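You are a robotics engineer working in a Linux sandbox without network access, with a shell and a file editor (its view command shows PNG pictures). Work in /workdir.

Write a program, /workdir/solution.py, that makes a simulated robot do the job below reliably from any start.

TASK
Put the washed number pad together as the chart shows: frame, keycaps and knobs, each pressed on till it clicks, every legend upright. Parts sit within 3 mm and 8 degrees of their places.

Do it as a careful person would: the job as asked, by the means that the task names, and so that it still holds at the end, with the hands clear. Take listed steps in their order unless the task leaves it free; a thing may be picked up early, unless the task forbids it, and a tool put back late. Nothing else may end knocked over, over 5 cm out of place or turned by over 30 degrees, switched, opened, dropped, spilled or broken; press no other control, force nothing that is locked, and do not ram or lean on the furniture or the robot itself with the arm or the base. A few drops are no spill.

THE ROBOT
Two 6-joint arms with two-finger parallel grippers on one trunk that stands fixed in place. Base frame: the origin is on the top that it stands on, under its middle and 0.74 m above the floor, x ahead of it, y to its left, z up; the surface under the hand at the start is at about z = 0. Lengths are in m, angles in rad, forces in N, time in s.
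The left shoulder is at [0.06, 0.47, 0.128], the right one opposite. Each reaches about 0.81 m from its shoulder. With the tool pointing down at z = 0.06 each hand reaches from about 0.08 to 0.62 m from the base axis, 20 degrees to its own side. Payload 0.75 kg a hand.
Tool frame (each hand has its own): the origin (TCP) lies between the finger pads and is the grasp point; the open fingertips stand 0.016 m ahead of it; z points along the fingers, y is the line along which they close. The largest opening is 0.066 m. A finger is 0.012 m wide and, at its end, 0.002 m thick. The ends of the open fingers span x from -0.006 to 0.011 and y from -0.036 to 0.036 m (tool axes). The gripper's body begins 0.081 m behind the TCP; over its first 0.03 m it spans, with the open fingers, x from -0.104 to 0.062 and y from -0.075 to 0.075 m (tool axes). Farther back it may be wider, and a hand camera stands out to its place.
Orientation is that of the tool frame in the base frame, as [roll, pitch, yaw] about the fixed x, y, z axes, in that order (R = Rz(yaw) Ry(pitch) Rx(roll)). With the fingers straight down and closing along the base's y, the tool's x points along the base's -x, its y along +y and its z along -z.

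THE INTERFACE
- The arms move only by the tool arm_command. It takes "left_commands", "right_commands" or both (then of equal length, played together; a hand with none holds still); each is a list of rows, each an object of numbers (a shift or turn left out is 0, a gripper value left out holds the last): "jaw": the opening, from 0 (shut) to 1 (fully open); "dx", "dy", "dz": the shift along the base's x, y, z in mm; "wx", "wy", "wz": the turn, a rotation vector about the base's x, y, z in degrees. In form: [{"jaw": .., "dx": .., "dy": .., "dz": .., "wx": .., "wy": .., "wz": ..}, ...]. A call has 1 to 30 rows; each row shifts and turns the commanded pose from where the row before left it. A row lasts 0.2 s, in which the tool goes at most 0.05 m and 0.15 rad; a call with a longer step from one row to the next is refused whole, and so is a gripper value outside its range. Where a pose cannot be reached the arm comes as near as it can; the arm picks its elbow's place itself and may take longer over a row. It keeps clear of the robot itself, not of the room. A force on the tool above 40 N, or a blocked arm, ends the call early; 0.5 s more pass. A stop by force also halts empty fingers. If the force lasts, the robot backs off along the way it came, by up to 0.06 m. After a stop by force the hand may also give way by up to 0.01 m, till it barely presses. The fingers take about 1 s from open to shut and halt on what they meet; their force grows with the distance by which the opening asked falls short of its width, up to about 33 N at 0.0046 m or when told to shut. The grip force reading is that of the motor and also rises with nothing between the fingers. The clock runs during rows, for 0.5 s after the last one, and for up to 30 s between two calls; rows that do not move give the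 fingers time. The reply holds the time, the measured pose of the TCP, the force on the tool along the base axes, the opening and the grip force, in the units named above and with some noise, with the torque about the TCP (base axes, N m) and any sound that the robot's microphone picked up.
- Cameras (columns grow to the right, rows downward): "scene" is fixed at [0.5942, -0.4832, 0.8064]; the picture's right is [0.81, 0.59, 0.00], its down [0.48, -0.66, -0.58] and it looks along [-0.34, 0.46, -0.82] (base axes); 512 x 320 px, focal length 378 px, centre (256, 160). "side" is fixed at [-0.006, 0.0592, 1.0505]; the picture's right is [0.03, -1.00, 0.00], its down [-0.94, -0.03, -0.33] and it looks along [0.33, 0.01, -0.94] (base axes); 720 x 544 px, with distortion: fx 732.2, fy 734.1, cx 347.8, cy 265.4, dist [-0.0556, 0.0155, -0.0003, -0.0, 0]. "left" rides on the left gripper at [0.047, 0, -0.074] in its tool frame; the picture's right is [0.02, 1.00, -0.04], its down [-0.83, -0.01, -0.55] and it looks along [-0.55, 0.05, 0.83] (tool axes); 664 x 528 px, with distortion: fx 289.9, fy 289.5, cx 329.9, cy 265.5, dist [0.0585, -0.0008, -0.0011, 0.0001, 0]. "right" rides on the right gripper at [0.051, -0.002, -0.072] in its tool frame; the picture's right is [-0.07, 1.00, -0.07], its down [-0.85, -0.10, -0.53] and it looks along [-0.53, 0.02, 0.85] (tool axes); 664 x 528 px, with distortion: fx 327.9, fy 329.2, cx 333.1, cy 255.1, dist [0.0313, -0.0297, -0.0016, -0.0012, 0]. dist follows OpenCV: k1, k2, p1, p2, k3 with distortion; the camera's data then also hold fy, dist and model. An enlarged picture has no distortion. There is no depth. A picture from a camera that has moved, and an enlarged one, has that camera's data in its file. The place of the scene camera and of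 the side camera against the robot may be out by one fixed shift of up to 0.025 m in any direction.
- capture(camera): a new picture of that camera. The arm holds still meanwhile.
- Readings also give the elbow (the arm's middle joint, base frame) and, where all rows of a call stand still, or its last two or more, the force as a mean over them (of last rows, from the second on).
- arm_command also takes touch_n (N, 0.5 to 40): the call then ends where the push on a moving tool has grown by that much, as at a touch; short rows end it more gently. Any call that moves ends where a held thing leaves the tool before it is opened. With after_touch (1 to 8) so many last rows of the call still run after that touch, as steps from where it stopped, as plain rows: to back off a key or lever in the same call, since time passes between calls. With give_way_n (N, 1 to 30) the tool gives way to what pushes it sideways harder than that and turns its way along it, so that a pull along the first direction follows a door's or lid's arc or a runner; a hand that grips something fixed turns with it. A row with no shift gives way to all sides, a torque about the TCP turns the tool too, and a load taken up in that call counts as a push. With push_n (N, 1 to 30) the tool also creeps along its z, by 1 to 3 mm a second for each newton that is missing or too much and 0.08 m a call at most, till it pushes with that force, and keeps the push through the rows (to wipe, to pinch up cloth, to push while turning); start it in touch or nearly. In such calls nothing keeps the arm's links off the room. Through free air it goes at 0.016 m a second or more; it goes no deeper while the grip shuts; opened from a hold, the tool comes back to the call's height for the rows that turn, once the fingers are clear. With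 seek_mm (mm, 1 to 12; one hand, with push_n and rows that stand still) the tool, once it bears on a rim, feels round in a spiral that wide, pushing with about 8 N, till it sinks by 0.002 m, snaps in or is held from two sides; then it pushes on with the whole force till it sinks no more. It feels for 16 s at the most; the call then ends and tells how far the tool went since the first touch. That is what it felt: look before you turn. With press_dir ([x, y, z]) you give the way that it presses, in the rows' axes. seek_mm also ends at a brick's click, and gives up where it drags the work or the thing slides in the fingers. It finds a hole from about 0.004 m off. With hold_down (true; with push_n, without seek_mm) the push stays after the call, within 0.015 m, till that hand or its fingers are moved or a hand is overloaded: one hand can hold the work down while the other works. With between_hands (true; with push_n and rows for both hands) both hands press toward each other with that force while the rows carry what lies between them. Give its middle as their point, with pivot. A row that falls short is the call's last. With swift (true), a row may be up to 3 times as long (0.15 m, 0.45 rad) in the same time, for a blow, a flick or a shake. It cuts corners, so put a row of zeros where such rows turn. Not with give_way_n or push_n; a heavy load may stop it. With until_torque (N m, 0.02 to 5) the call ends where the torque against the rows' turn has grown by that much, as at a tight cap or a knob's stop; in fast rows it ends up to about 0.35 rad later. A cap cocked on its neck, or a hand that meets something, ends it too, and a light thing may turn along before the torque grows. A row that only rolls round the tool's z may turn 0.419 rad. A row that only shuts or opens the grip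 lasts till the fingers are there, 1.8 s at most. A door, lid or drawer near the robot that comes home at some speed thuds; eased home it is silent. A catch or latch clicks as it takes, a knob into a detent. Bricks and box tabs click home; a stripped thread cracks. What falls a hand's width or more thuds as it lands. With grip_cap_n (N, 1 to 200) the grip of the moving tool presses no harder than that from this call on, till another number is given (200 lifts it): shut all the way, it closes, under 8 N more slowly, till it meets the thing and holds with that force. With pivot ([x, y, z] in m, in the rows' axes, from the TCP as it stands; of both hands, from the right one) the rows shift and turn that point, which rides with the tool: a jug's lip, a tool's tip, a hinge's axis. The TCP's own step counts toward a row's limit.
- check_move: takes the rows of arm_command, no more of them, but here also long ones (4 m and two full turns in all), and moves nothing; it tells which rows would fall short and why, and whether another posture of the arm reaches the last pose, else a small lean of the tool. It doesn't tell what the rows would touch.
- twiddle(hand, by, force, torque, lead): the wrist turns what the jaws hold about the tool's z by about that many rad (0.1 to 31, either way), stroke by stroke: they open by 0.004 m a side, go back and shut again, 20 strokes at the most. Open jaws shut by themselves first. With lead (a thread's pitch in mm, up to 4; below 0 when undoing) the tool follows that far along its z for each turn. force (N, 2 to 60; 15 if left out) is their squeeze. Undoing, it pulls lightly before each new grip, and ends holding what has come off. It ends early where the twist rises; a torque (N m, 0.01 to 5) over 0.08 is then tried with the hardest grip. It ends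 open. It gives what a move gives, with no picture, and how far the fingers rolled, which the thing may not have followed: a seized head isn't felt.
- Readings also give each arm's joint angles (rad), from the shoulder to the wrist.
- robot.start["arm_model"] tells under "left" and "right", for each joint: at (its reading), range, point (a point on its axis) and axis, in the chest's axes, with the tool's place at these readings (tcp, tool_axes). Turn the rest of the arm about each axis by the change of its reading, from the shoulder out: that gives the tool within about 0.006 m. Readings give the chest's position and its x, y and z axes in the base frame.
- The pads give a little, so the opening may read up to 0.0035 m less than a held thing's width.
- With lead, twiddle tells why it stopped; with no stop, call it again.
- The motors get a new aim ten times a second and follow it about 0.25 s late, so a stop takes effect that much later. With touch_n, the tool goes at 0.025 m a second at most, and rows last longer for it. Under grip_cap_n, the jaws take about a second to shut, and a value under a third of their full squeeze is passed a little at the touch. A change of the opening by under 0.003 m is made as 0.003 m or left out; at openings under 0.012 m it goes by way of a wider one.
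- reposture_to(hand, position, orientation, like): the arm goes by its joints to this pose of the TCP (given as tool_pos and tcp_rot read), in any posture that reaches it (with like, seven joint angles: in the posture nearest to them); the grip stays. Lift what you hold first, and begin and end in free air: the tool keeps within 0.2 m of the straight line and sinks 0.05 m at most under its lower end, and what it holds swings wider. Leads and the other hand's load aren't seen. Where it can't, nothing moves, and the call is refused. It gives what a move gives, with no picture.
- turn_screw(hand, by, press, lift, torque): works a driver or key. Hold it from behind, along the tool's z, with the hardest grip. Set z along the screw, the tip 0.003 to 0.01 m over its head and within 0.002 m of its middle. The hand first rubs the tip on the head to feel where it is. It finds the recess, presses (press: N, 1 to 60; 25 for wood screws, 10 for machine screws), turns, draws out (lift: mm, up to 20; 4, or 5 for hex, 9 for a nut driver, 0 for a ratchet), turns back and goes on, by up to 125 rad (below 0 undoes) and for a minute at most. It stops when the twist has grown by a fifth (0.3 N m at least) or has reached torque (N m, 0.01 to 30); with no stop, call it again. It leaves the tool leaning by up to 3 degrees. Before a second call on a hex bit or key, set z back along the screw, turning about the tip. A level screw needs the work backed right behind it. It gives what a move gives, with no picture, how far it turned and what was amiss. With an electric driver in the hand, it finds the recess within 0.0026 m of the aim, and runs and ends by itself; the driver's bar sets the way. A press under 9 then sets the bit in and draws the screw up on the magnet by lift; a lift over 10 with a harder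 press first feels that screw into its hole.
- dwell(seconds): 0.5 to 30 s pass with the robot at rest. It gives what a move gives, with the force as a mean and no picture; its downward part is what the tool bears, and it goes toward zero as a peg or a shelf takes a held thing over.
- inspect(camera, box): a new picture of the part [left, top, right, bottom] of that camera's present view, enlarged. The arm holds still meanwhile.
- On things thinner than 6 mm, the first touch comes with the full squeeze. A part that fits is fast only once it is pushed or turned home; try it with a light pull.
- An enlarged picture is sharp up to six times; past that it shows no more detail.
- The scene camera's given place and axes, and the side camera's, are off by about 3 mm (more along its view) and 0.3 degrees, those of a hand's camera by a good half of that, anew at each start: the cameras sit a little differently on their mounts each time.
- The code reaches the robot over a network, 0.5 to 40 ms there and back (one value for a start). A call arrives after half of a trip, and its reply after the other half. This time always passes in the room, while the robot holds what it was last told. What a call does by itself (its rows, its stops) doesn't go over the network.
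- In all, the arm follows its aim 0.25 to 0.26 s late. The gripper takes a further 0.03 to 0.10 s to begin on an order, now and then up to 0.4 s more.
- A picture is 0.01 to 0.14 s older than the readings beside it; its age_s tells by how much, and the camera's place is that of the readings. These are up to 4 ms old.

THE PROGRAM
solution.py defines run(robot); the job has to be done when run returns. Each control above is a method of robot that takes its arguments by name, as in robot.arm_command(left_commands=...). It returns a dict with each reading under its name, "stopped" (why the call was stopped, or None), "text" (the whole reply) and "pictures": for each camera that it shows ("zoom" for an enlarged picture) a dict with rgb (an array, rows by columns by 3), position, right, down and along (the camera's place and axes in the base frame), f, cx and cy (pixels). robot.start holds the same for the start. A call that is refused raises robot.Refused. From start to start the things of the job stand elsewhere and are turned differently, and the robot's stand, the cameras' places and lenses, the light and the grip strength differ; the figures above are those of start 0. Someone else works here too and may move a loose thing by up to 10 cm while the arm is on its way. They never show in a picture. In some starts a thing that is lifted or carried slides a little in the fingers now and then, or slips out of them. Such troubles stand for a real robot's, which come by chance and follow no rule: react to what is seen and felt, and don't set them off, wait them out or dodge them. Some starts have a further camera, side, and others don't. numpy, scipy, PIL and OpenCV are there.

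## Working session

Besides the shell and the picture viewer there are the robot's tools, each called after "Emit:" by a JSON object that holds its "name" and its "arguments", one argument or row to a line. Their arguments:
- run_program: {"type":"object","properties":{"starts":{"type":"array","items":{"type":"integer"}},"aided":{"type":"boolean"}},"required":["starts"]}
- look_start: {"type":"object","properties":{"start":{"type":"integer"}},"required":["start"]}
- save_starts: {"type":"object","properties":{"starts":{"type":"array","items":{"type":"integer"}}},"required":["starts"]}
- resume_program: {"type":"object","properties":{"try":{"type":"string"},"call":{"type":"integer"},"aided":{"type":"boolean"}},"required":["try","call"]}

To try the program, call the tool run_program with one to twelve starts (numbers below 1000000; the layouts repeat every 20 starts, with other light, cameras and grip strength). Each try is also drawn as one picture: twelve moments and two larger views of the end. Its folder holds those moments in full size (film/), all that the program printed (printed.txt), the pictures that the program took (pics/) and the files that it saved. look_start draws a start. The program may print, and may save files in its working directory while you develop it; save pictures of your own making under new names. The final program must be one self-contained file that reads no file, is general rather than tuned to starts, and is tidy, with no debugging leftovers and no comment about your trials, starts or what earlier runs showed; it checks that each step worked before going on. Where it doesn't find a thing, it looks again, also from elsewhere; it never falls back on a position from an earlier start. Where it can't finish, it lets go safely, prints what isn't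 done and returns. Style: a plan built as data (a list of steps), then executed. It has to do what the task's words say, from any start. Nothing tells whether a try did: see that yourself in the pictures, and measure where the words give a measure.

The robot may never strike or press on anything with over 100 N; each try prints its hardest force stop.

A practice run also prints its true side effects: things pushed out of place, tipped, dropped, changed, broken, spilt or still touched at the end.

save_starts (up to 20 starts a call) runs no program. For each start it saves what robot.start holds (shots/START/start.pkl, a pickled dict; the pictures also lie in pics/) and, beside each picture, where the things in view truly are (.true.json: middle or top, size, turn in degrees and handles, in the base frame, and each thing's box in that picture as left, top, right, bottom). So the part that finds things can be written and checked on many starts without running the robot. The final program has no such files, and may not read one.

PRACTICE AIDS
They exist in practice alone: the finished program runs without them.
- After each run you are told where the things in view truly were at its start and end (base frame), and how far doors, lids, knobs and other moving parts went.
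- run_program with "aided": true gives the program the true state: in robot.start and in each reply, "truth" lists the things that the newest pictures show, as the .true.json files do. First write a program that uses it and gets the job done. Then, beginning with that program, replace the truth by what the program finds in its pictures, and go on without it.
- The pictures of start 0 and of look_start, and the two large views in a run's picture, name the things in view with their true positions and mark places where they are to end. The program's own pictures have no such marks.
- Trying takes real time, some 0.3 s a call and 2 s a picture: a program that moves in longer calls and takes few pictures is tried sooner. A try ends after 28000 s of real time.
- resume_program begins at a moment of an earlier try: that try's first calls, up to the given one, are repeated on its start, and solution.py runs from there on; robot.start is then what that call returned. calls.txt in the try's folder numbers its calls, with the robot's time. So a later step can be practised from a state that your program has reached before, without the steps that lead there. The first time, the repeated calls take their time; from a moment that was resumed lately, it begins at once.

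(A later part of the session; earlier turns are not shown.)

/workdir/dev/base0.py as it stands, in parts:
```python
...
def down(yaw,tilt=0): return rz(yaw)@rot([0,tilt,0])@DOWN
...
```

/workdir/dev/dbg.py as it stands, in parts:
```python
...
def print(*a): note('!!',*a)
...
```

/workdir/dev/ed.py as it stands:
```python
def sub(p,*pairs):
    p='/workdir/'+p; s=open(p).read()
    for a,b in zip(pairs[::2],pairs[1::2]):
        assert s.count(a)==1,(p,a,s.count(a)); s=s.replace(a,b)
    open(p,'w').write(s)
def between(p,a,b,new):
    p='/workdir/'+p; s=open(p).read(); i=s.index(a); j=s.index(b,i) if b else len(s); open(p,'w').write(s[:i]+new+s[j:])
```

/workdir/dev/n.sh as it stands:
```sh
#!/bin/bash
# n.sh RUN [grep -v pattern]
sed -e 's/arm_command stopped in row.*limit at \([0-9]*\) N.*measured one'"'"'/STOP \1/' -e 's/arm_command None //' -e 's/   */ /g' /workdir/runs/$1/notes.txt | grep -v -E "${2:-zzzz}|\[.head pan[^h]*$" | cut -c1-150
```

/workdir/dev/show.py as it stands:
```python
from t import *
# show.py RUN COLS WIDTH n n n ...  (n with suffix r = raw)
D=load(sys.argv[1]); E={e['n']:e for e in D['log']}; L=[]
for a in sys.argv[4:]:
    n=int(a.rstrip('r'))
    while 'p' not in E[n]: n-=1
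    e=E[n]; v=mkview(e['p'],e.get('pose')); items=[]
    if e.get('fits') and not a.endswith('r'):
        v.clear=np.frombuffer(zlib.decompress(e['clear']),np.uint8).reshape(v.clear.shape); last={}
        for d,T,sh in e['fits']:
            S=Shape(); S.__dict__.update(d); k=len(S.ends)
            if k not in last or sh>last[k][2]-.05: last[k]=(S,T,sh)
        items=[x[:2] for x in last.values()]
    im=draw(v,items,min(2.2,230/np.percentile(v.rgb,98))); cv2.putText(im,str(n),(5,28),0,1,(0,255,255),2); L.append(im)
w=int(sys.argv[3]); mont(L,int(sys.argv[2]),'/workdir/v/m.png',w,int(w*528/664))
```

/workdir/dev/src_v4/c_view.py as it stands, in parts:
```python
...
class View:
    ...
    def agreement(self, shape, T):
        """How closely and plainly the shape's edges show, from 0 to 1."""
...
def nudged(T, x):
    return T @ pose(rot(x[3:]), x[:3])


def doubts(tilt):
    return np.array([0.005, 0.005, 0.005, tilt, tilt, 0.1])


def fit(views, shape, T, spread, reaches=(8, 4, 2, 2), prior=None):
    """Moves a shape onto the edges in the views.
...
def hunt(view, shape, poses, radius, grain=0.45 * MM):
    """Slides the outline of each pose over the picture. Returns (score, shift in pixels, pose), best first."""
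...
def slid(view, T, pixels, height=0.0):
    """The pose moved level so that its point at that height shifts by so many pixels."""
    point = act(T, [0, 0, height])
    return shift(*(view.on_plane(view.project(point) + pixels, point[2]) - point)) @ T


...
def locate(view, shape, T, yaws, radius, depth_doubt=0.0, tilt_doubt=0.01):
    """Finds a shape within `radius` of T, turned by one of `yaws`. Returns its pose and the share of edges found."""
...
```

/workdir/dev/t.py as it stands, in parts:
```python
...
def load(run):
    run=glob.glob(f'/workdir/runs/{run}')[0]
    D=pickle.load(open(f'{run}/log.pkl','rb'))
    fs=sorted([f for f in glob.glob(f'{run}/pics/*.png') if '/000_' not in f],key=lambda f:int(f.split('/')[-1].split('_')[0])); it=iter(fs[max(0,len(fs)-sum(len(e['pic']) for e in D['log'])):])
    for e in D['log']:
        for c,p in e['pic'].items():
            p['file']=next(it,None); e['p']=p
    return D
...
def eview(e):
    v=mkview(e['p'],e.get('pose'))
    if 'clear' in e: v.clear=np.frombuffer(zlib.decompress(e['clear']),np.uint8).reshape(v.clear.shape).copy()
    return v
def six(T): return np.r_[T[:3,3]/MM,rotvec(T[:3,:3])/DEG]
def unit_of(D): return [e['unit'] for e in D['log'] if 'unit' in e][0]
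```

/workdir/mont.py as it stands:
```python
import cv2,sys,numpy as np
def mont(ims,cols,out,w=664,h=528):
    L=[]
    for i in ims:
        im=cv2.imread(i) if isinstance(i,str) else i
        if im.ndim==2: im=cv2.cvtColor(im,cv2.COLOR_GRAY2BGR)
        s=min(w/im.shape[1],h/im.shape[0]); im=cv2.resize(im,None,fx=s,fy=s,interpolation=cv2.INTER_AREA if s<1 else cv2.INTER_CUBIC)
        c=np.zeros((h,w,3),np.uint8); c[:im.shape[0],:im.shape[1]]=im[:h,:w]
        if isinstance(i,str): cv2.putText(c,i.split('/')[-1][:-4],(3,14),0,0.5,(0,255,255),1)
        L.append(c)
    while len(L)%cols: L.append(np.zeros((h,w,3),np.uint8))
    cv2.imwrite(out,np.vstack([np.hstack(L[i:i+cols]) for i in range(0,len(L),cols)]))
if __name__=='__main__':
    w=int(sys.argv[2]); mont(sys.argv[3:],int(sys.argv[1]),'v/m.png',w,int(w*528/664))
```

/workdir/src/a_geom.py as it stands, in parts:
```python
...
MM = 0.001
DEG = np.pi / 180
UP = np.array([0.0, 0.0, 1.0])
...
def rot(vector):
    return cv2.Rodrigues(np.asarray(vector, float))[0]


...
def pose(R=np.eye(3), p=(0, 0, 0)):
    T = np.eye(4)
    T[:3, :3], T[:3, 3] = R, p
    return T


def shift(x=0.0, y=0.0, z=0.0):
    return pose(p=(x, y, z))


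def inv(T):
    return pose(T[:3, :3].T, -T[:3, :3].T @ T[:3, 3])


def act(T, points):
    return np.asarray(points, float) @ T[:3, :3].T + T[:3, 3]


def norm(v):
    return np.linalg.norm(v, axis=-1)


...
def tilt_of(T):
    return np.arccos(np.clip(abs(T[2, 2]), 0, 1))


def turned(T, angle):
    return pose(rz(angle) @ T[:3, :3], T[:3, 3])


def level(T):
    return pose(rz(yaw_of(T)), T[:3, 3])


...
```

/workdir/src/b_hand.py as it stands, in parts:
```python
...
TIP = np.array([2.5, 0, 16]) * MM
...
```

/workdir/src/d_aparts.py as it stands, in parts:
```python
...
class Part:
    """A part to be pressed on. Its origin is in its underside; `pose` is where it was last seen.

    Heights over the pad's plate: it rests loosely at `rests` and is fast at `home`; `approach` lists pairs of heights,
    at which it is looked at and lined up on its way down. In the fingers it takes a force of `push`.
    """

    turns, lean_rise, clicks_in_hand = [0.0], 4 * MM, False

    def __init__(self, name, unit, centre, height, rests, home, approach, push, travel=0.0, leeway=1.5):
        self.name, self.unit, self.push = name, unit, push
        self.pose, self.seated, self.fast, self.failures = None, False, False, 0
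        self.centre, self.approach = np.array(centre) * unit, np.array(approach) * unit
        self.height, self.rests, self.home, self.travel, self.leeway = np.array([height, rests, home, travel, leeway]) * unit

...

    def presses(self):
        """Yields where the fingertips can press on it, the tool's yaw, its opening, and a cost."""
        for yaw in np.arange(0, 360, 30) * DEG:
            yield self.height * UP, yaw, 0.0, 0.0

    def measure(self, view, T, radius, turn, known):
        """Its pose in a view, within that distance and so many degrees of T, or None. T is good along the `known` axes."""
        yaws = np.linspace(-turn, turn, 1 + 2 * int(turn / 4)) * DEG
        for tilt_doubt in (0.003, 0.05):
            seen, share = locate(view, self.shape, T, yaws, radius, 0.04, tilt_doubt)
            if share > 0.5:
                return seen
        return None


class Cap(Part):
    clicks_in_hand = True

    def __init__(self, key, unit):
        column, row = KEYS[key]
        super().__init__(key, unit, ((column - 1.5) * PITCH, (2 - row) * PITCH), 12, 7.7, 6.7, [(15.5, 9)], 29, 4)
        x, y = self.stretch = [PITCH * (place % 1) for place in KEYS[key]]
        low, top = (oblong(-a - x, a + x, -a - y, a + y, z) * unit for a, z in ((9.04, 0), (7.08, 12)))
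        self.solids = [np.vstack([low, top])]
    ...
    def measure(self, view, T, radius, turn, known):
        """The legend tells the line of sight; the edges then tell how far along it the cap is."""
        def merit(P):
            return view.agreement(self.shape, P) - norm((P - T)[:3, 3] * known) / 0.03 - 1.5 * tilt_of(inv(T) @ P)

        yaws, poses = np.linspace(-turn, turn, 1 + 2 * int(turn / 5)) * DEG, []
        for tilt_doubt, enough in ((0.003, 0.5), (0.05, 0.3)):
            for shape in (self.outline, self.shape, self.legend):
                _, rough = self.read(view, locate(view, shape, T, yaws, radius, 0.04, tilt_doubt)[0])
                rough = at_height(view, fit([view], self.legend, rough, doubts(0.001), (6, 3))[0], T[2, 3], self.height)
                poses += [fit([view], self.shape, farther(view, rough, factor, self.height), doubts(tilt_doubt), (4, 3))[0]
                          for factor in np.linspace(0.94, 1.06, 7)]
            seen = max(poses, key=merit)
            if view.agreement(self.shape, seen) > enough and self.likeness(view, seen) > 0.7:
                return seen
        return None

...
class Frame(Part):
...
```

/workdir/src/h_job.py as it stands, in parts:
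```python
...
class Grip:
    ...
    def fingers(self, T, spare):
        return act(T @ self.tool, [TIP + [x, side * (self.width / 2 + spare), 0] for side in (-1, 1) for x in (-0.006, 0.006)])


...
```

View /workdir/v/m.png

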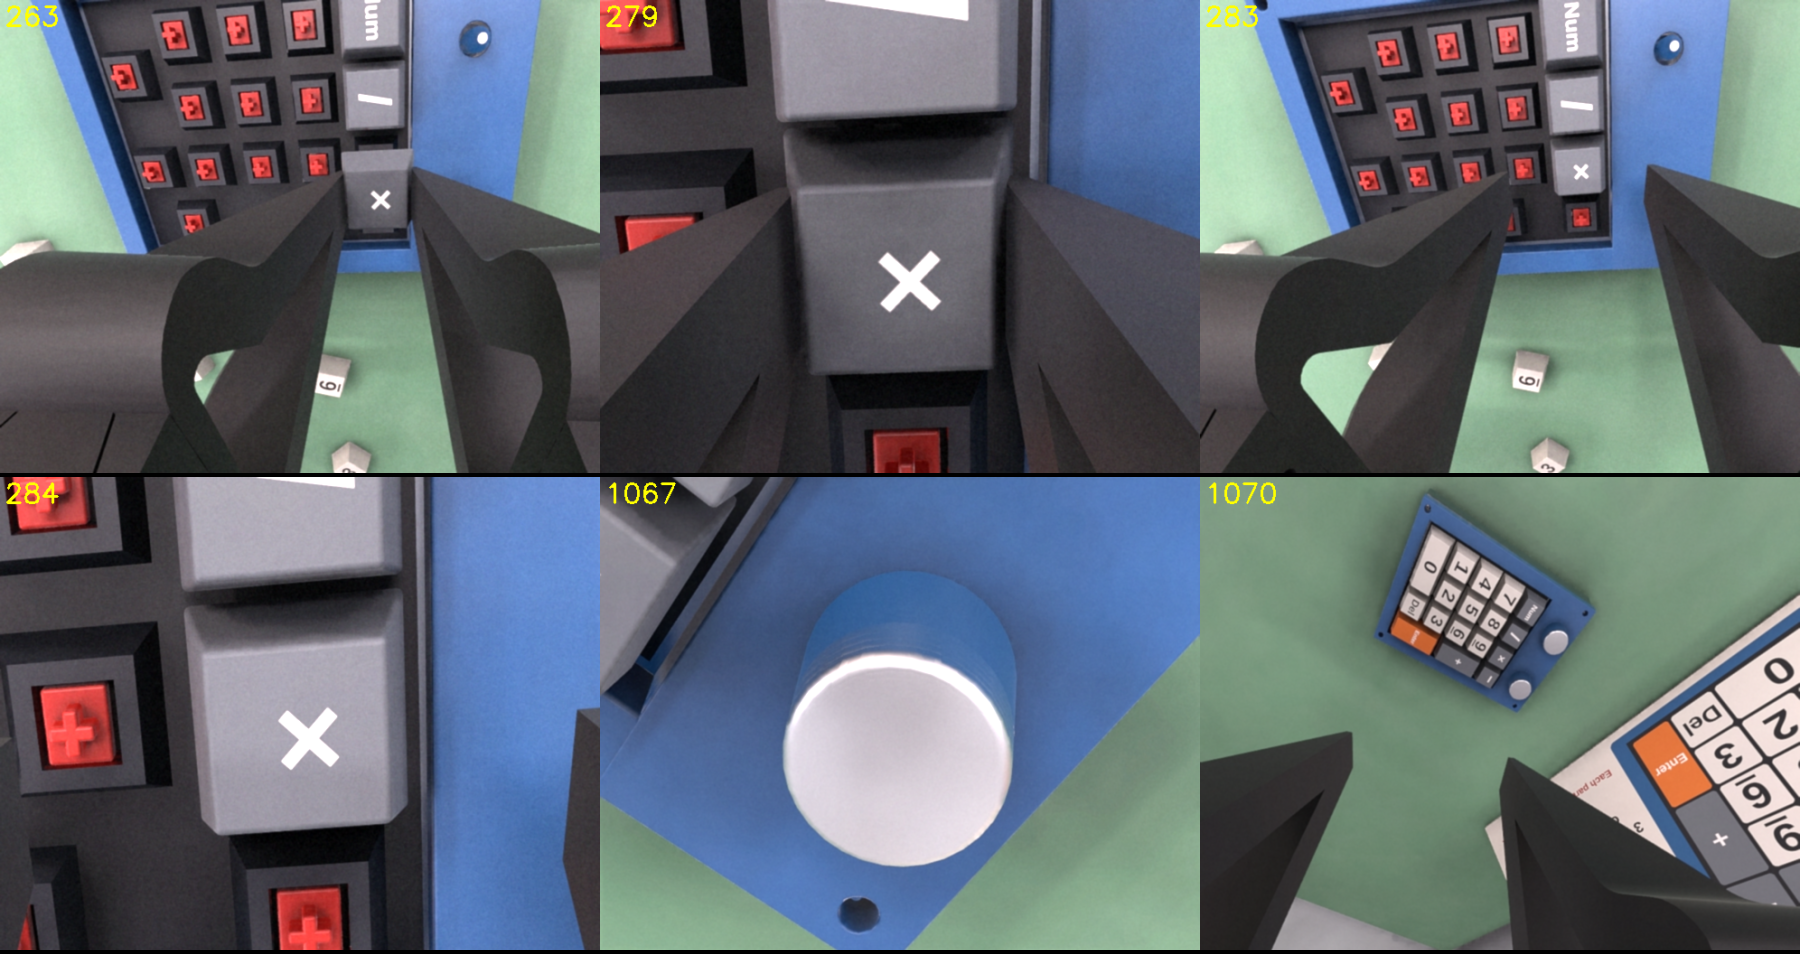

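```bash
cd /workdir/dev && r(){ bash n.sh $1 check_move | awk -F'[][]' -v a=$2 -v b=$3 '$2>=a && $2<=b' | cut -c1-110; }; r 023_start26 708 752; echo; r 023_start28 640 656; echo; r 023_start27 244 256
```

```text
[708] settle [-0.9 -0.7 -6.6] -> [0.2 0.7 3.1] [-0.1 0.4 0.3] 1
[709] see True [-0.0 -0.0 0.1 -0.0 -0.3 0.0] share 1.00
[709] held [0.6 0.2 3.4] roll 0.03
[710] pad True [-0.0 0.3 0.4 0.7 0.2 0.1] share 0.82
[712] settle [0.3 0.8 -2.9] -> [-0.2 0.2 0.9] [0.4 -0.0 0.4] 2
[714] bear 4 [0.3 -0.0 -0.3] F [2.8 0.5 10.9]
[715] ['heard: snap']
[715] bear 9 [-0.0 -0.6 -1.0] F [16.1 -0.1 18.0]
[716] pressed [-0.0 -0.5 -0.8] F [-5.5 0.2 -0.3] drift [-0.0 -0.0 0.1 0.2 0.0 -0.1]
[717] see True [-0.4 -0.1 0.7 -0.0 0.0 0.8] share 1.00
[717] held [1.0 0.3 2.7] roll 0.05
[718] gap 19.80 20.50
[721] pad False [0.0 0.0 0.0 0.0 0.0 0.0] share 0.47
[723] STOP 40]
[723] !! the right arm stopped: stopped in row 4 (right hand): the force on the tool passed its limit at 40 N 
[727] ===== + t 137.76
[727] choose right at [274.3 -332.0 -3.6] pt [0.0 0.0 4.5] lean 0 cost 0.00 0.67 None
[731] see True [-3.1 -0.9 -0.1 -0.2 -0.2 -0.4] share 1.00
[738] settle [-0.2 -0.7 -2.3] -> [-0.6 -0.8 -2.2] [-0.1 -0.2 -0.1] 5
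[739] gap 0.00 35.80
[740] see True [-0.4 -3.1 -0.4 -0.3 -0.2 0.6] share 0.98
[740] held [-0.0 -0.6 5.9] roll 9.91
[741] gap 41.55 41.00
[746] settle [1.2 1.4 -2.0] -> [0.3 0.4 -2.0] [0.4 -1.1 0.7] 5
[747] gap 0.00 35.80
[748] see True [-0.4 -0.9 -0.0 -0.2 -0.3 -0.7] share 1.00
[748] held [0.1 -0.7 6.3] roll 10.73
[749] STOP 47]
[749] !! the right arm stopped: stopped in row 1 (right hand): the force on the tool passed its limit at 47 N 

[651] settle [0.1 -0.0 -1.0] -> [-0.1 0.0 -0.8] [-0.3 -0.4 0.3] 8
[653] STOP 40]
[653] !! the left arm stopped: stopped in row 1 (left hand): the force on the tool passed its limit at 40 N (t

[245] gap 0.00 15.40
[246] see True [0.0 -0.8 0.6 0.2 0.1 0.2] share 1.00
[246] held [0.1 1.2 3.4] roll 10.09
[254] see True [-0.4 0.5 -1.8 5.2 4.3 179.8] share 1.00
[254] !! / is turned otherwise than it seemed
```

```bash
cd /workdir/dev && cat d1.py; python3 d1.py 023_start26 right 717 750 | cut -c1-170; python3 d1.py 023_start28 left 646 655 | cut -c1-170; python3 show.py 023_start26 4 450 717r 721r 740r 748r; cp ../v/m.png ../v/m1.png; python3 show.py 023_start27 4 450 246 254 295
```

```text
from t import *
class R: pass
def arms(run):
    D=load(run); r=R(); r.start=dict(D['start']); n=int(run.split('start')[1])%20
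    r.start['pictures']=pickle.load(open(f'/workdir/shots/{n}/start.pkl','rb'))['pictures']
    return D,{a:Arm(r,a) for a in('left','right')}
def table(run):
    D,A=arms(run); out={a:[] for a in A}
    for e in D['log']:
        for a,arm in A.items():
            if e['name']=='reposture_to' and e['args']['hand']==a:
                arm.aim=pose(Rotation.from_euler('xyz',e['args']['orientation']).as_matrix(),e['args']['position']); arm.reading=e['read']
            if e['name']=='arm_command' and a+'_commands' in e['args']:
                q0=arm.joints(); Q=[arm.ik(arm.aim)]
                for r in e['args'][a+'_commands']:
                    arm.aim=pose(rot(np.array([r['wx'],r['wy'],r['wz']])*DEG)@arm.aim[:3,:3],arm.aim[:3,3]+np.array([r['dx'],r['dy'],r['dz']])*MM); Q.append(arm.ik(arm.aim))
                arm.reading=e['read']
                if e['read']['stopped']: arm.aim=arm.read_pose(); continue
                out[a].append(dict(n=e['n'],q=arm.joints(),dq=arm.joints()-q0,lag=arm.lag(),Q=np.array(Q),F=arm.read('wrist_force'),p=arm.read('tool_pos'),tag=e['tag'],arm=arm))
    return out
if __name__=='__main__':
    T=table(sys.argv[1])
    np.set_printoptions(precision=2,formatter={'float':lambda v:'%6.2f'%v})
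    for r in T[sys.argv[2]]:
        if int(sys.argv[3])<=r['n']<=int(sys.argv[4]): print('%4d'%r['n'],'%2d'%len(r['Q']),np.round(r['q'][1:3]/DEG).astype(int),'dq',r['dq'][:5]/DEG,'lag',r['lag']/DEG,'Fz %.0f'%r['F'][2],'z %.0f'%(r['p'][2]/MM))
 718  4 [63 32] dq [  0.08   0.06  -0.12   0.01   0.05] lag [ -0.04  -1.71  -0.38  -0.01   0.15   0.22] Fz -1 z 40
 719  6 [63 31] dq [ -0.13  -0.15  -1.01  -0.01   1.93] lag [ -0.10  -3.30  -1.44   0.07   0.51   0.41] Fz -15 z 46
 720  6 [63 28] dq [ -0.02   0.03  -3.05   0.27   2.93] lag [ -0.08  -3.83  -1.85  -0.19   0.77   0.22] Fz -17 z 62
 724  6 [63 24] dq [  0.01  -0.24  -5.36   0.19   3.84] lag [ -0.00  -0.75   0.89  -0.19  -0.31  -0.13] Fz -6 z 90
 725  5 [63 21] dq [ -0.00   0.14  -2.89  -0.33   3.19] lag [ -0.02  -0.25   1.85   0.02  -0.82  -0.22] Fz -6 z 104
 726  5 [64 14] dq [ -0.00   1.66  -6.32   0.43   4.25] lag [ -0.02   0.08   1.43   0.03  -0.48  -0.28] Fz -5 z 120
 729 31 [ 12 116] dq [-17.56 -53.33 100.93  -3.28 -38.96] lag [  0.03  -1.88   0.31  -0.01  -0.26  -0.30] Fz -2 z 45
 730  3 [ 11 117] dq [ -0.14  -0.73   1.03   0.02  -0.38] lag [ -0.08  -1.66   0.15   0.02  -0.07  -0.07] Fz -3 z 45
 732  6 [ 13 119] dq [ -0.39   1.61   1.49  -0.09  -3.37] lag [ -0.24   0.31   0.05   0.08  -0.10  -0.12] Fz 6 z 30
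 733  6 [ 15 119] dq [ -0.12   2.18   0.53   0.01  -2.16] lag [ -0.29   0.40   0.28   0.00  -0.45  -0.08] Fz 14 z 17
 734  5 [ 15 119] dq [ -0.09   0.08  -0.10   0.11   0.14] lag [ -0.31   0.91  -0.70  -0.08  -0.11  -0.07] Fz 14 z 17
 735  5 [ 15 119] dq [ -0.02   0.06  -0.06  -0.00  -0.01] lag [ -0.37   1.21  -0.75  -0.12  -0.37  -0.09] Fz 17 z 17
 736  5 [ 15 119] dq [ -0.08  -0.02   0.02   0.14  -0.04] lag [ -0.36   1.18  -0.75  -0.26  -0.30   0.02] Fz 18 z 17
 737  5 [ 15 119] dq [  0.00   0.01   0.01  -0.00  -0.02] lag [ -0.44   1.14  -0.37  -0.30  -0.64  -0.00] Fz 20 z 17
 738  5 [ 15 119] dq [  0.00  -0.01  -0.01   0.00   0.02] lag [ -0.52   1.17  -0.73  -0.29  -0.32  -0.11] Fz 18 z 17
 739  4 [ 15 119] dq [ -0.12   0.37  -0.24   0.13  -0.48] lag [ -0.40   0.80  -0.49  -0.42   0.16   0.31] Fz 10 z 16
 741  4 [ 15 119] dq [ -0.08   0.02  -0.07  -0.04   0.74] lag [ -0.32   0.78  -0.42  -0.38  -0.58   0.26] Fz 16 z 17
 742  5 [ 16 118] dq [ -0.04   0.28  -0.37   0.09   0.39] lag [ -0.05   1.15  -0.85  -0.41  -0.79   0.56] Fz 17 z 17
 743  5 [ 16 118] dq [  0.04   0.26  -0.28  -0.02   0.32] lag [ -0.02   1.13  -0.93  -0.37  -0.99   0.45] Fz 21 z 17
 744  5 [ 16 118] dq [  0.02   0.11  -0.14  -0.00   0.15] lag [  0.02   1.24  -1.10  -0.35  -1.04   0.41] Fz 22 z 17
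 745  5 [ 16 118] dq [  0.02   0.01  -0.01   0.00   0.00] lag [  0.07   1.06  -0.44  -0.38  -1.51   0.52] Fz 26 z 17
 746  5 [ 16 118] dq [  0.04   0.02  -0.00  -0.04  -0.02] lag [  0.07   1.05  -0.44  -0.33  -1.51   0.37] Fz 27 z 16
 747  4 [ 16 118] dq [  0.03   0.01  -0.03  -0.02  -0.49] lag [  0.04   1.04  -0.41  -0.31  -1.02   0.20] Fz 25 z 16
 750  6 [ 14 117] dq [ -0.08  -1.74  -1.35  -0.28   1.85] lag [  0.12  -1.23  -0.67  -0.05   0.46   0.19] Fz -10 z 31
 647  5 [ -3 141] dq [  0.00   0.02   0.01  -0.01  -0.03] lag [ -0.17   0.93  -0.03  -0.31  -0.71   0.20] Fz 18 z 15
 649  5 [ -2 140] dq [ -0.05   0.45  -0.40   0.16   0.51] lag [ -0.12   0.91  -0.64  -0.34  -0.65   0.32] Fz 16 z 15
 651  5 [ -2 140] dq [  0.03   0.03  -0.00  -0.00  -0.03] lag [  0.02   1.15  -0.12  -0.49  -1.37   0.69] Fz 32 z 15
 655  6 [ -5 139] dq [  0.16  -2.38  -1.29   0.59   3.17] lag [ -0.16  -1.02  -0.52  -0.13   0.20  -0.52] Fz -10 z 26
```

View /workdir/v/m1.png

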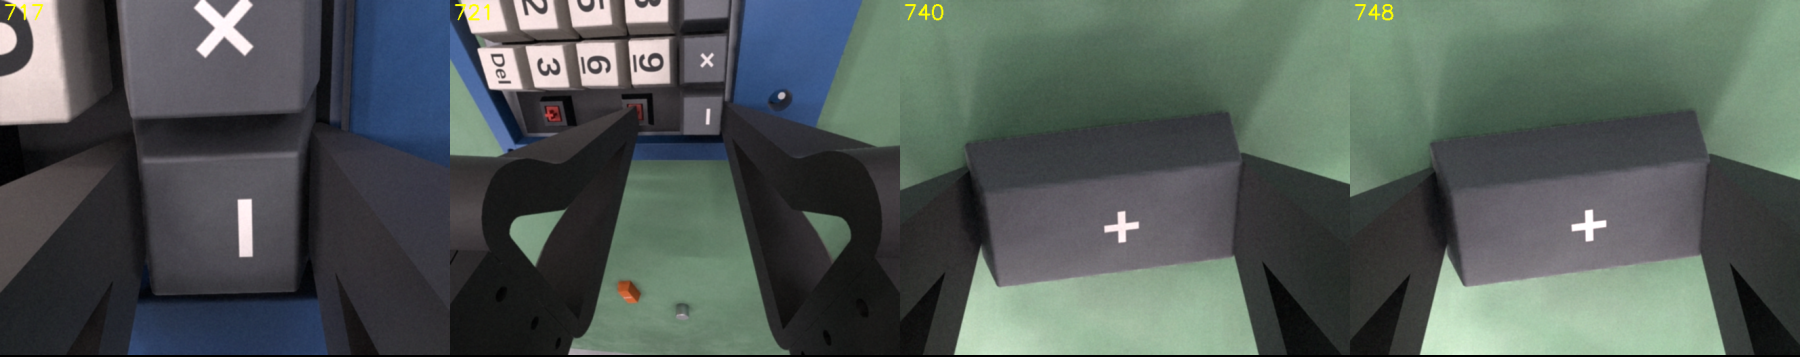

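```bash
cd /workdir/dev && cat t.py | head -60; cat h13.py; ls ../runs | tr '\n' ' '
```

```text
import zlib,sys,glob,pickle,time,json,os
sys.path.insert(0,'/workdir')
from mont import mont
for f in sorted(glob.glob('/workdir/src/[a-y]*_*.py')): exec(compile(open(f).read(),f,'exec'))
np.set_printoptions(precision=3,suppress=True,linewidth=200)
def load(run):
    run=glob.glob(f'/workdir/runs/{run}')[0]
    D=pickle.load(open(f'{run}/log.pkl','rb'))
    fs=sorted([f for f in glob.glob(f'{run}/pics/*.png') if '/000_' not in f],key=lambda f:int(f.split('/')[-1].split('_')[0])); it=iter(fs[max(0,len(fs)-sum(len(e['pic']) for e in D['log'])):])
    for e in D['log']:
        for c,p in e['pic'].items():
            p['file']=next(it,None); e['p']=p
    return D
def campose(p): return pose(Rotation.from_matrix(np.array([p['right'],p['down'],p['along']]).T).as_matrix(),p['position'])
def mkview(p,C=None): return View(dict(p,rgb=cv2.imread(p['file'])[:,:,::-1]),campose(p) if C is None else C)
def draw(view,items,gain=1.3):
    im=np.clip(view.rgb[:,:,::-1]*gain,0,255).astype(np.uint8).copy(); im[view.clear==0]=im[view.clear==0]//2+np.array([40,0,40],np.uint8)
    for shape,T in items:
        for a,b in view.project(act(T,view.pieces(shape,T,18))): cv2.line(im,tuple((a*16).astype(int)),tuple((b*16).astype(int)),(0,255,255),1,cv2.LINE_AA,4)
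    return im
def measure(data,fn,p,free,reaches=(5,3,2,2),tilt=0.05):
    """data: list of [views,T]; bundle-adjusts shape parameters (mm)."""
    p=dict(p)
    for reach in reaches:
        S=fn(**p); dS=[(fn(**dict(p,**{k:p[k]+1e-3})).ends-S.ends)/1e-3 for k in free]; H=np.eye(len(free))*1e-2; g=np.zeros(len(free)); allr=[]
        for d in data:
            d[1],sh=fit(d[0],S,d[1],np.array([.005,.005,.005,tilt,tilt,.1]),(reach,)); T=d[1]; Js=[];rs=[];ws=[]
            for v in d[0]:
                cut=v.pieces(S,T,18)
                if not len(cut): continue
                P=cut.mean(1); A=S.ends[:,0]; Dd=S.ends[:,1]-A
                u=np.clip(((P[:,None]-A)*Dd).sum(2)/(Dd**2).sum(1),0,1); i=norm(A+u[...,None]*Dd-P[:,None]).argmin(1); u=u[np.arange(len(P)),i][:,None]
                at,n,st=v.edges_near(v.project(act(T,cut)),reach); f=lambda T,P:((v.project(act(T,P))-at)*n).sum(1); r=f(T,P)
                Js.append(np.array([(f(nudged(T,e),P)-r)/1e-6 for e in np.eye(6)*1e-6]+[(f(T,P+1e-2*(q[i,0]*(1-u)+q[i,1]*u))-r)/1e-2 for q in dS]).T); rs.append(r); ws.append(np.minimum(st/.4,1)**2/(1+(r/(.4*reach))**2))
            if not Js: continue
            J=np.vstack(Js); r=np.concatenate(rs); w=np.concatenate(ws); A=J.T*w@J; b=J.T*w@r; A[:6,:6]+=np.diag(1/np.array([.05,.05,.05,tilt,tilt,.1])**2)
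            X=np.linalg.solve(A[:6,:6],A[:6,6:]); H+=A[6:,6:]-A[6:,:6]@X; g+=b[6:]-X.T@b[:6]; allr.append(r)
        for k,x in zip(free,-np.linalg.solve(H,g)): p[k]+=x
    print({k:round(float(p[k]),2) for k in free},np.median(abs(np.concatenate(allr))).round(2))
    return p
def eview(e):
    v=mkview(e['p'],e.get('pose'))
    if 'clear' in e: v.clear=np.frombuffer(zlib.decompress(e['clear']),np.uint8).reshape(v.clear.shape).copy()
    return v
def six(T): return np.r_[T[:3,3]/MM,rotvec(T[:3,:3])/DEG]
def unit_of(D): return [e['unit'] for e in D['log'] if 'unit' in e][0]
from t import *
G=pickle.load(open('hc3.pkl','rb'))+pickle.load(open('hc4.pkl','rb'))
for g in G:
    if len(g['seq'])<3: continue
    s=g['seq'][1]; tool=s['T']@g['first']; o='%s %-5s n%-2d %4d h%.1f r%5.1f'%(g['run'][9:],g['key'],len(g['seq']),s['n'],act(g['first'],TIP)[2]/MM,g['first'][2,1]/DEG); R=[]
    for td in (.003,.05):
        c=max((c for c in s['c'] if c[0]==td),key=lambda c:c[1]-norm((c[2]-s['T'])[:2,3])/.03); X=inv(c[2])@tool; d=rotvec(c[2][:3,:3]@s['T'][:3,:3].T)@tool[:3,:3]/DEG
        o+=' | %.2f %s %s'%(c[1],((c[2]-s['T'])[:3,3]@tool[:3,:3]/MM).round(1),d[:2].round(1)); R.append((c[1],d))
    if len(g['seq'])>3 or abs(R[1][1][:2]).max()>2: print(o)
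002_start0 003_start18 003_start2 004_start0 004_start1 004_start3 004_start5 005_start0 006_start0 006_start14 006_start16 006_start5 007_start12 007_start4 008_start4 008_start5 009_start0 009_start1 009_start9 010_start0 010_start13 010_start14 010_start18 010_start19 010_start4 010_start5 010_start7 011_start0 011_start14 011_start18 011_start5 012_start2 012_start4 013_start10 013_start16 013_start17 013_start18 013_start2 013_start4 014_start10 014_start16 014_start17 014_start18 014_start2 014_start4 015_start10 015_start17 016_start0 016_start1 016_start12 016_start14 016_start18 016_start2 016_start3 016_start5 016_start6 016_start7 017_start20 017_start21 017_start23 017_start25 017_start27 017_start32 018_start20 018_start21 018_start23 018_start25 018_start27 018_start32 019_start20 020_start27 021_start32 022_start32 023_start20 023_start24 023_start26 023_start27 023_start28 023_start29 023_start30 023_start31 024_start20 
```

```bash
cd /workdir/dev && cat > f1.py <<'EOF'
from t import *
# replays in-hand frame views: candidates and their agreement
for run in sorted(glob.glob('/workdir/runs/023_*')+glob.glob('/workdir/runs/018_*')+glob.glob('/workdir/runs/016_*')):
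    run=run.split('/')[-1]; D=load(run); F=Frame(unit_of(D)); G=None; k=0
    for e in D['log']:
        if e['tag']=='frame' and e.get('fits') and len(e['fits'][-1][0]['ends'])==len(F.shape.ends) and e['read'][e['arm']+'_gripper_force']>15:
            v=eview(e)
            if G is None or act(e['tool'],TIP)[2]<z0+4*MM:
                T=max(e['fits'],key=lambda f:f[2])[1]; G=inv(T)@e['tool']; z0=act(e['tool'],TIP)[2]; continue
            k+=1
            if k>(1 if run!='023_start30' else 5): break
            T=e['tool']@inv(G); o='%s %d h%.1f'%(run,e['n'],act(G,TIP)[2]/MM); t0=time.time(); tip=act(G,TIP)
            for td,tilt in ((.003,(0,0)),(.05,(0,0)),(.05,(0,3)),(.05,(0,-3))):
                T0=T@shift(*tip)@pose(rot(np.r_[tilt,0]*DEG))@shift(*-tip)
                P,s=locate(v,F.shape,T0,np.linspace(-8,8,5)*DEG,6*MM,.04,td)
                o+=' | %.2f %.2f h%.1f %s'%(s,v.agreement(F.shape,P),act(inv(P)@e['tool'],TIP)[2]/MM,six(inv(T)@P)[3:5].round(1))
            print(o,'%.1fs'%(time.time()-t0))
EOF
python3 f1.py
```

```text
Traceback (most recent call last):
  File "/workdir/dev/f1.py", line 4, in <module>
    run=run.split('/')[-1]; D=load(run); F=Frame(unit_of(D)); G=None; k=0
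                              ~~~~^^^^^
  File "/workdir/dev/t.py", line 8, in load
    D=pickle.load(open(f'{run}/log.pkl','rb'))
                  ~~~~^^^^^^^^^^^^^^^^^^^^^^^
FileNotFoundError: [Errno 2] No such file or directory: '/workdir/runs/016_start0/log.pkl'
```

```bash
cd /workdir/dev && sed -i "s/    run=run.split('\/')\[-1\]; D=load(run)/    if not os.path.exists(run+'\/log.pkl'): continue\n    run=run.split('\/')[-1]; D=load(run)/" f1.py && python3 f1.py; df -h /workdir | tail -1
```

```text
/dev/vda        252G  6.6G   75G   9% /Traceback (most recent call last):
  File "/workdir/dev/f1.py", line 7, in <module>
    if e['tag']=='frame' and e.get('fits') and len(e['fits'][-1][0]['ends'])==len(F.shape.ends) and e['read'][e['arm']+'_gripper_force']>15:
                                                                                                    ~~~~~~~~~^^^^^^^^^^^^^^^^^^^^^^^^^^^
KeyError: 'left_gripper_force'
```

```bash
cd /workdir/dev && sed -i "s/e\['read'\]\[e\['arm'\]+'_gripper_force'\]>15/(e['gap']<9.5*MM or 28*MM<e['gap']<33*MM and G is not None)/" f1.py && python3 f1.py
```

```text
018_start20 131 h1.3 | 0.82 0.74 h1.2 [0.1 0.1] | 0.86 0.78 h0.3 [0.7 0.7] | 0.85 0.73 h-0.8 [-0.3  1.2] | 0.80 0.71 h3.3 [ 1.7 -0.7] 1.0s
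018_start21 132 h1.4 | 0.85 0.76 h1.5 [0.  0.1] | 0.89 0.77 h1.3 [0.2 0.3] | 0.53 0.58 h0.2 [-0.3  0.9] | 0.85 0.78 h2.9 [ 0.8 -0.6] 1.4s
018_start23 143 h4.1 | 0.97 0.82 h4.3 [ 0.  -0.2] | 0.99 0.84 h3.8 [ 0.4 -0.6] | 0.85 0.78 h5.4 [0.1 0.4] | 0.93 0.82 h2.7 [ 0.3 -1.3] 0.9s
018_start25 154 h0.9 | 0.99 0.84 h0.8 [ 0.1 -0.1] | 0.99 0.85 h1.0 [0.4 0.1] | 0.94 0.88 h3.5 [0.3 1.8] | 0.90 0.78 h-2.0 [-0.1 -1.9] 0.7s
018_start27 132 h1.0 | 0.82 0.72 h1.2 [0.  0.1] | 0.90 0.79 h-1.1 [-0.7  1.9] | 0.67 0.61 h5.4 [-0.2 -0.8] | 0.82 0.72 h3.1 [-0.1 -1.4] 1.3s
018_start32 155 h0.2 | 0.95 0.85 h0.0 [-0.1  0.1] | 0.96 0.87 h-0.2 [-0.3  0.3] | 0.84 0.76 h-1.2 [-0.9  0.9] | 0.81 0.75 h0.5 [-0.3 -0.2] 1.0s
023_start20 132 h0.9 | 0.82 0.73 h0.8 [0.1 0.1] | 0.86 0.77 h0.0 [0.6 0.7] | 0.83 0.73 h-1.4 [-1.   1.3] | 0.78 0.67 h0.2 [ 0.7 -1. ] 0.9s
023_start24 137 h0.7 | 0.86 0.72 h1.1 [ 0.1 -0. ] | 0.87 0.73 h1.6 [0.9 0.1] | 0.77 0.66 h1.2 [0.8 0.7] | 0.89 0.74 h1.5 [0.8 0. ] 1.1s
023_start26 134 h0.2 | 0.97 0.83 h0.4 [0.2 0. ] | 0.97 0.84 h0.4 [0.4 0.1] | 0.97 0.84 h0.4 [0.4 0.1] | 0.74 0.58 h1.3 [-0.2 -3.3] 1.3s
023_start27 130 h0.5 | 0.83 0.75 h0.6 [-0.   0.1] | 0.91 0.80 h-1.1 [-0.5  1.4] | 0.80 0.63 h-0.8 [0.7 1.1] | 0.76 0.66 h2.0 [ 0.2 -0.7] 1.3s
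023_start28 131 h0.8 | 0.84 0.71 h0.7 [ 0.1 -0.1] | 0.86 0.78 h-0.4 [-0.2 -0.9] | 0.65 0.59 h1.7 [1.4 2.9] | 0.64 0.50 h-0.7 [ 0.3 -2.1] 1.3s
023_start29 131 h0.4 | 0.94 0.83 h0.7 [-0.1 -0.1] | 0.94 0.84 h0.5 [-0.2 -0.2] | 0.90 0.83 h1.4 [0.7 0.2] | 0.90 0.83 h0.6 [-0.  -0.2] 1.0s
023_start30 132 h-0.1 | 0.61 0.51 h-3.3 [0. 0.] | 0.74 0.56 h-6.3 [-2.5  2. ] | 0.76 0.65 h6.2 [-0.5  3.4] | 0.62 0.46 h-2.1 [ 4.2 -2.5] 1.5s
023_start30 137 h-0.1 | 0.84 0.64 h-7.5 [ 0. -0.] | 0.80 0.69 h6.1 [2.2 0.4] | 0.94 0.83 h5.4 [2.6 0.8] | 0.56 0.46 h-1.6 [ 5.  -3.9] 1.3s
023_start30 151 h-0.1 | 0.86 0.75 h4.5 [-0.1 -0. ] | 0.84 0.74 h5.3 [ 0.7 -0.5] | 0.84 0.76 h4.3 [-0.3  0.1] | 0.86 0.70 h4.9 [-0.7 -1.3] 1.3s
023_start30 167 h-0.1 | 0.74 0.70 h2.3 [-0.   0.2] | 0.85 0.79 h0.8 [-0.7  1.4] | 0.65 0.54 h-3.1 [3.1 2.6] | 0.88 0.79 h0.5 [-1.1  1.4] 1.4s
023_start30 173 h-0.1 | 0.86 0.73 h1.1 [0.1 0.2] | 0.91 0.79 h0.6 [0.5 0.6] | 0.87 0.77 h-0.2 [-0.3  1.2] | 0.63 0.44 h0.7 [-0.9 -4.1] 0.9s
023_start31 132 h0.9 | 0.87 0.75 h0.7 [0.1 0.2] | 0.93 0.79 h0.2 [0.2 0.7] | 0.92 0.79 h0.1 [0.2 0.8] | 0.79 0.69 h1.2 [0.7 0.1] 1.0s
```

```bash
cd /workdir/dev && cat > f2.py <<'EOF'
from t import *
def meas(F,view,T,radius,turn):
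    yaws=np.linspace(-turn, turn, 1 + 2 * int(turn / 4)) * DEG
    seen,share=locate(view,F.shape,T,yaws,radius,.04,.003)
    if share>.8 and view.agreement(F.shape,seen)>.68 and not ALL: return seen
    poses=[seen]
    for drop,x,y in itertools.product((0,3,6),(-3,0,3),(-3,0,3)):
        P=nudged(T,np.r_[0,0,-drop*MM,x*DEG,y*DEG,0])
        poses.append(P)
    rough=hunt(view,F.shape,[turned(P,a) for P in poses[1:] for a in yaws[1:-1]/2],radius)
    poses=[seen]+[fit([view],F.shape,slid(view,P,px,F.height),doubts(.05),(12,8,5,3,2))[0] for _,px,P in rough[:12]]
    return max(poses,key=lambda P:view.agreement(F.shape,P)-1.5*tilt_of(inv(T)@P))
for run in sorted(glob.glob('/workdir/runs/023_*')+glob.glob('/workdir/runs/018_*')):
    run=run.split('/')[-1]; D=load(run); F=Frame(unit_of(D)); G=None; k=0
    for e in D['log']:
        if e['tag']=='frame' and e.get('fits') and len(e['fits'][-1][0]['ends'])==len(F.shape.ends) and e['gap']<9.5*MM:
            v=eview(e)
            if G is None or act(e['tool'],TIP)[2]<z0+4*MM:
                T=max(e['fits'],key=lambda f:f[2])[1]; G=inv(T)@e['tool']; z0=act(e['tool'],TIP)[2]; continue
            k+=1
            if k>(1 if run!='023_start30' else 5): break
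            T=e['tool']@inv(G); o='%s %d h%.1f'%(run,e['n'],act(G,TIP)[2]/MM); t0=time.time(); tip=act(G,TIP); ALL=True
            for dz,r in ((0,0),(4,3),(5,-3))[:1 if run=='023_start30' else 3]:
                T0=e['tool']@shift(*TIP)@pose(rot([0,r*DEG,0]),[0,0,-dz*MM])@shift(*-TIP)@inv(G)
                P=meas(F,v,T0,6*MM,8); ALL=False
                o+=' | %.2f %s'%(v.agreement(F.shape,P),six(inv(T)@P).round(1))
            print(o,'%.1fs'%(time.time()-t0))
EOF
python3 f2.py
```

```text
018_start20 131 h1.3 | 0.77 [ 0.7 -0.  -0.4  0.1  0.2  0.2] | 0.71 [ 0.8  0.5 -2.8  3.  -0.1  0.3] | 0.76 [ 0.7 -0.  -0.5  0.   0.1  0.2] 2.1s
018_start21 132 h1.4 | 0.79 [ 0.1 -0.3 -0.4 -0.2 -0.3  0.1] | 0.78 [ 0.2 -0.2 -1.4  0.8 -0.6  0.1] | 0.79 [ 0.1 -0.3 -0.4 -0.2 -0.3  0.1] 3.4s
018_start23 143 h4.1 | 0.85 [ 0.  -0.2 -0.1  0.4 -0.6  0. ] | 0.85 [ 0.  -0.2 -0.1  0.4 -0.6  0. ] | 0.85 [ 0.  -0.2 -0.2  0.4 -0.6  0. ] 3.4s
018_start25 154 h0.9 | 0.85 [ 0.1  0.2  0.   0.4  0.1 -0.2] | 0.87 [-0.1  0.3 -1.1  0.4  1.5 -0.4] | 0.85 [ 0.1  0.2  0.   0.4  0.1 -0.2] 2.8s
018_start27 132 h1.0 | 0.79 [ 0.2  0.   0.6 -0.6  1.8  0.2] | 0.80 [ 0.2 -0.   0.7 -0.9  2.1  0.2] | 0.79 [ 0.2  0.   0.6 -0.6  1.8  0.2] 3.9s
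018_start32 155 h0.2 | 0.87 [-0.  -0.1  0.3 -0.3  0.3 -0.1] | 0.87 [-0.  -0.1  0.4 -0.3  0.3 -0.1] | 0.87 [-0.  -0.1  0.4 -0.4  0.3 -0.1] 3.2s
023_start20 132 h0.9 | 0.73 [-0.1  0.   0.   0.1  0.1 -0.1] | 0.72 [-0.1  2.   3.9  3.   0.  -0.1] | 0.68 [-0.2  0.1  4.5 -3.   0.  -0.1] 2.2s
023_start24 137 h0.7 | 0.74 [-0.1  0.3 -0.8  0.8 -0.4 -0.3] | 0.72 [-0.   0.5 -2.5  3.  -0.  -0.1] | 0.74 [-0.1  0.2 -0.4  0.4 -0.6 -0.3] 2.2s
023_start26 134 h0.2 | 0.84 [-0.  -0.1 -0.5  0.4  0.  -0.1] | 0.84 [-0.  -0.1 -0.5  0.4  0.1 -0.1] | 0.84 [-0.  -0.1 -0.5  0.4  0.1 -0.1] 3.5s
023_start27 130 h0.5 | 0.80 [ 0.2  0.   0.4 -0.5  1.3  0.1] | 0.80 [ 0.2  0.   0.4 -0.5  1.4  0.1] | 0.80 [ 0.2  0.   0.4 -0.5  1.3  0.1] 3.9s
023_start28 131 h0.8 | 0.78 [-0.1 -0.   0.5 -0.1 -0.9 -0. ] | 0.74 [-0.   0.4 -1.8  2.9 -0.   0.1] | 0.78 [-0.1 -0.1  0.7 -0.4 -1.  -0. ] 3.2s
023_start29 131 h0.4 | 0.84 [-0.1 -0.2 -0.2 -0.2 -0.2 -0.1] | 0.83 [-0.1 -0.2 -1.2  0.8  0.1 -0. ] | 0.84 [-0.1 -0.2 -0.2 -0.2 -0.2 -0.1] 3.5s
023_start30 132 h-0.1 | 0.79 [-0.3  0.2 -8.4  0.1  4.   0.3] 1.0s
023_start30 137 h-0.1 | 0.83 [ 0.2  0.8 -7.2  2.6  0.8  0.6] 1.1s
023_start30 151 h-0.1 | 0.75 [ 0.6  1.1 -4.6 -0.1 -0.   1.2] 1.1s
023_start30 167 h-0.1 | 0.81 [ 0.2  0.9 -1.6 -0.8  1.4  0.5] 1.1s
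023_start30 173 h-0.1 | 0.81 [ 0.3  1.4 -0.6 -0.4  1.   0.8] 0.9s
023_start31 132 h0.9 | 0.79 [0.1 0.1 0.  0.3 0.6 0.2] | 0.79 [0.1 0.1 0.  0.3 0.6 0.2] | 0.79 [0.1 0.1 0.2 0.1 0.7 0.2] 3.1s
```

```bash
cd /workdir/dev && cp -r ../src src_v5 && PYTHONPATH=. python3 - <<'EOF'
from ed import *
between('src/d_aparts.py','''    def measure(self, view, T, radius, turn, known):
        """Its pose in a view''','''class Cap(Part):''','''    def likeliest(self, view, poses, T, known):
        """Which of these poses fits a view best, without straying far from T. T is good along the `known` axes."""
        return max(poses, key=lambda P: view.agreement(self.shape, P) - norm((P - T)[:3, 3] * known) / 0.03
                   - 1.5 * tilt_of(inv(T) @ P))


''')
sub('src/d_aparts.py','''        def merit(P):
            return view.agreement(self.shape, P) - norm((P - T)[:3, 3] * known) / 0.03 - 1.5 * tilt_of(inv(T) @ P)

''','',
'seen = max(poses, key=merit)','seen = self.likeliest(view, poses, T, known)',
'((0.003, 0.5), (0.05, 0.3))','((0.003, 0.6), (0.05, 0.3))',
'''    def presses(self):
        """Pressed at one side''','''    def measure(self, view, T, radius, turn, known):
        """Where it doesn't show plainly at the slant of T, it may have sagged in the fingers."""
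        seen, share = locate(view, self.shape, T, np.linspace(-turn, turn, 1 + 2 * int(turn / 4)) * DEG, radius, 0.04, 0.003)
        if share > 0.75 and abs(seen[2, 3] - T[2, 3]) < 2 * MM:
            return seen
        sagged = [nudged(T, np.r_[0, 0, -drop * MM, np.array(slant) * DEG])
                  for drop in (0, 3, 6) for slant in itertools.product((-3, 0, 3), repeat=3)]
        poses = [fit([view], self.shape, slid(view, P, pixels, self.height), doubts(0.05), (12, 8, 5, 3, 2))[0]
                 for _, pixels, P in hunt(view, self.shape, sagged, 6 * MM)[:12]]
        seen = self.likeliest(view, [seen, fit([view], self.shape, seen, doubts(0.05))[0], *poses], T, known)
        return seen if view.agreement(self.shape, seen) > 0.5 else None

    def presses(self):
        """Pressed at one side''',
'''    at which it is looked at and lined up on its way down. In the fingers it takes a force of `push`.
''','''    at which it is looked at and lined up on its way down. In the fingers it takes a force of `push`.
    `measure` gives its pose in a view, within a distance and so many degrees of a guess, or None.
''')
EOF
sed -n 60,70p ../src/d_aparts.py; cat ed.py
cat > f3.py <<'EOF'
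from t import *
# all frame views that are not in hand: new measure against the old result
for run in sorted(glob.glob('/workdir/runs/023_*')+glob.glob('/workdir/runs/018_*')):
    run=run.split('/')[-1]; D=load(run); F=Frame(unit_of(D)); o=run
    for e in D['log']:
        if e.get('fits') and len(e['fits'][-1][0]['ends'])==len(F.shape.ends) and e['gap']>9.5*MM:
            v=eview(e); _,T,s=max(e['fits'],key=lambda f:f[2])
            P=F.measure(v,shift(2*MM,-2*MM,2.5*MM)@level(T),12*MM,10,UP/2)
            o+=' | %.2f '%s+('None' if P is None else '%.2f %.1f %.1f'%(v.agreement(F.shape,P),norm((P-T)[:3,3])/MM,tilt_of(P)/DEG))
    print(o)
EOF
python3 f3.py
```

```text
        self.centre, self.approach = np.array(centre) * unit, np.array(approach) * unit
        self.height, self.rests, self.home, self.travel, self.leeway = np.array([height, rests, home, travel, leeway]) * unit

    def place(self):
        """Its origin on the pad, once it is seated."""
        return np.r_[self.centre, self.home if self.fast else self.rests]

    def seat(self, pad, z):
        return pad @ shift(*self.centre, z)

    def corners(self):
def sub(p,*pairs):
    p='/workdir/'+p; s=open(p).read()
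    for a,b in zip(pairs[::2],pairs[1::2]):
        assert s.count(a)==1,(p,a,s.count(a)); s=s.replace(a,b)
    open(p,'w').write(s)
def between(p,a,b,new):
    p='/workdir/'+p; s=open(p).read(); i=s.index(a); j=s.index(b,i) if b else len(s); open(p,'w').write(s[:i]+new+s[j:])
018_start20 | 0.91 0.86 0.3 1.0 | 0.78 0.78 0.1 0.4 | 0.86 0.71 0.9 0.6 | 0.63 None | 0.61 0.62 2.4 1.5
018_start21 | 1.00 0.93 0.0 0.2 | 0.82 0.77 0.1 0.8 | 0.81 0.74 0.2 0.9 | 0.75 0.68 0.0 0.5
018_start23 | 0.97 0.90 0.1 0.9 | 0.93 0.88 0.0 0.0 | 0.84 0.80 0.4 0.6 | 0.76 0.67 0.3 0.7
018_start25 | 0.92 0.84 0.0 0.1 | 0.95 0.89 0.0 0.5 | 0.93 0.79 0.1 0.6 | 0.98 0.87 0.1 0.4 | 0.88 0.83 0.2 0.1 | 0.97 0.86 0.0 0.4 | 0.90 0.84 0.2 0.1
018_start27 | 0.93 0.82 0.2 0.6 | 0.81 0.68 0.2 0.1 | 0.93 0.85 0.0 0.1
018_start32 | 0.99 0.89 0.0 0.1 | 0.99 0.92 0.0 0.0 | 0.99 0.92 0.1 0.6 | 0.96 0.87 0.0 0.1 | 0.82 0.80 0.4 0.8
023_start20 | 0.96 0.87 0.3 1.0 | 0.78 0.78 0.1 0.4 | 0.86 0.74 0.8 0.6
023_start24 | 0.87 0.82 0.4 0.8 | 0.92 0.79 0.3 1.2 | 0.90 0.75 0.1 0.6 | 0.91 0.78 0.1 0.0
023_start26 | 1.00 0.91 0.1 0.5 | 0.96 0.82 0.0 0.1 | 0.92 0.83 0.1 0.2 | 0.77 0.70 0.1 0.1
023_start27 | 0.95 0.85 0.4 0.7 | 0.73 0.69 0.9 0.8 | 0.93 0.86 0.0 0.1 | 0.83 0.73 0.0 0.2
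023_start28 | 0.95 0.87 0.1 0.7 | 0.89 0.80 0.1 0.1 | 0.74 0.74 0.2 0.5 | 0.71 0.62 0.0 0.1
023_start29 | 0.98 0.85 0.2 0.9 | 0.72 0.71 0.4 0.9 | 0.82 0.74 0.4 0.0 | 0.81 0.68 0.3 0.1
023_start30 | 0.98 0.86 0.0 0.2 | 0.97 0.85 0.0 0.7 | 0.86 0.78 0.1 0.1 | 0.83 0.70 0.4 0.1
023_start31 | 0.91 0.82 0.1 0.8 | 0.82 0.79 0.1 0.9 | 0.85 0.75 0.2 0.7 | 0.86 0.76 0.0 0.6
```

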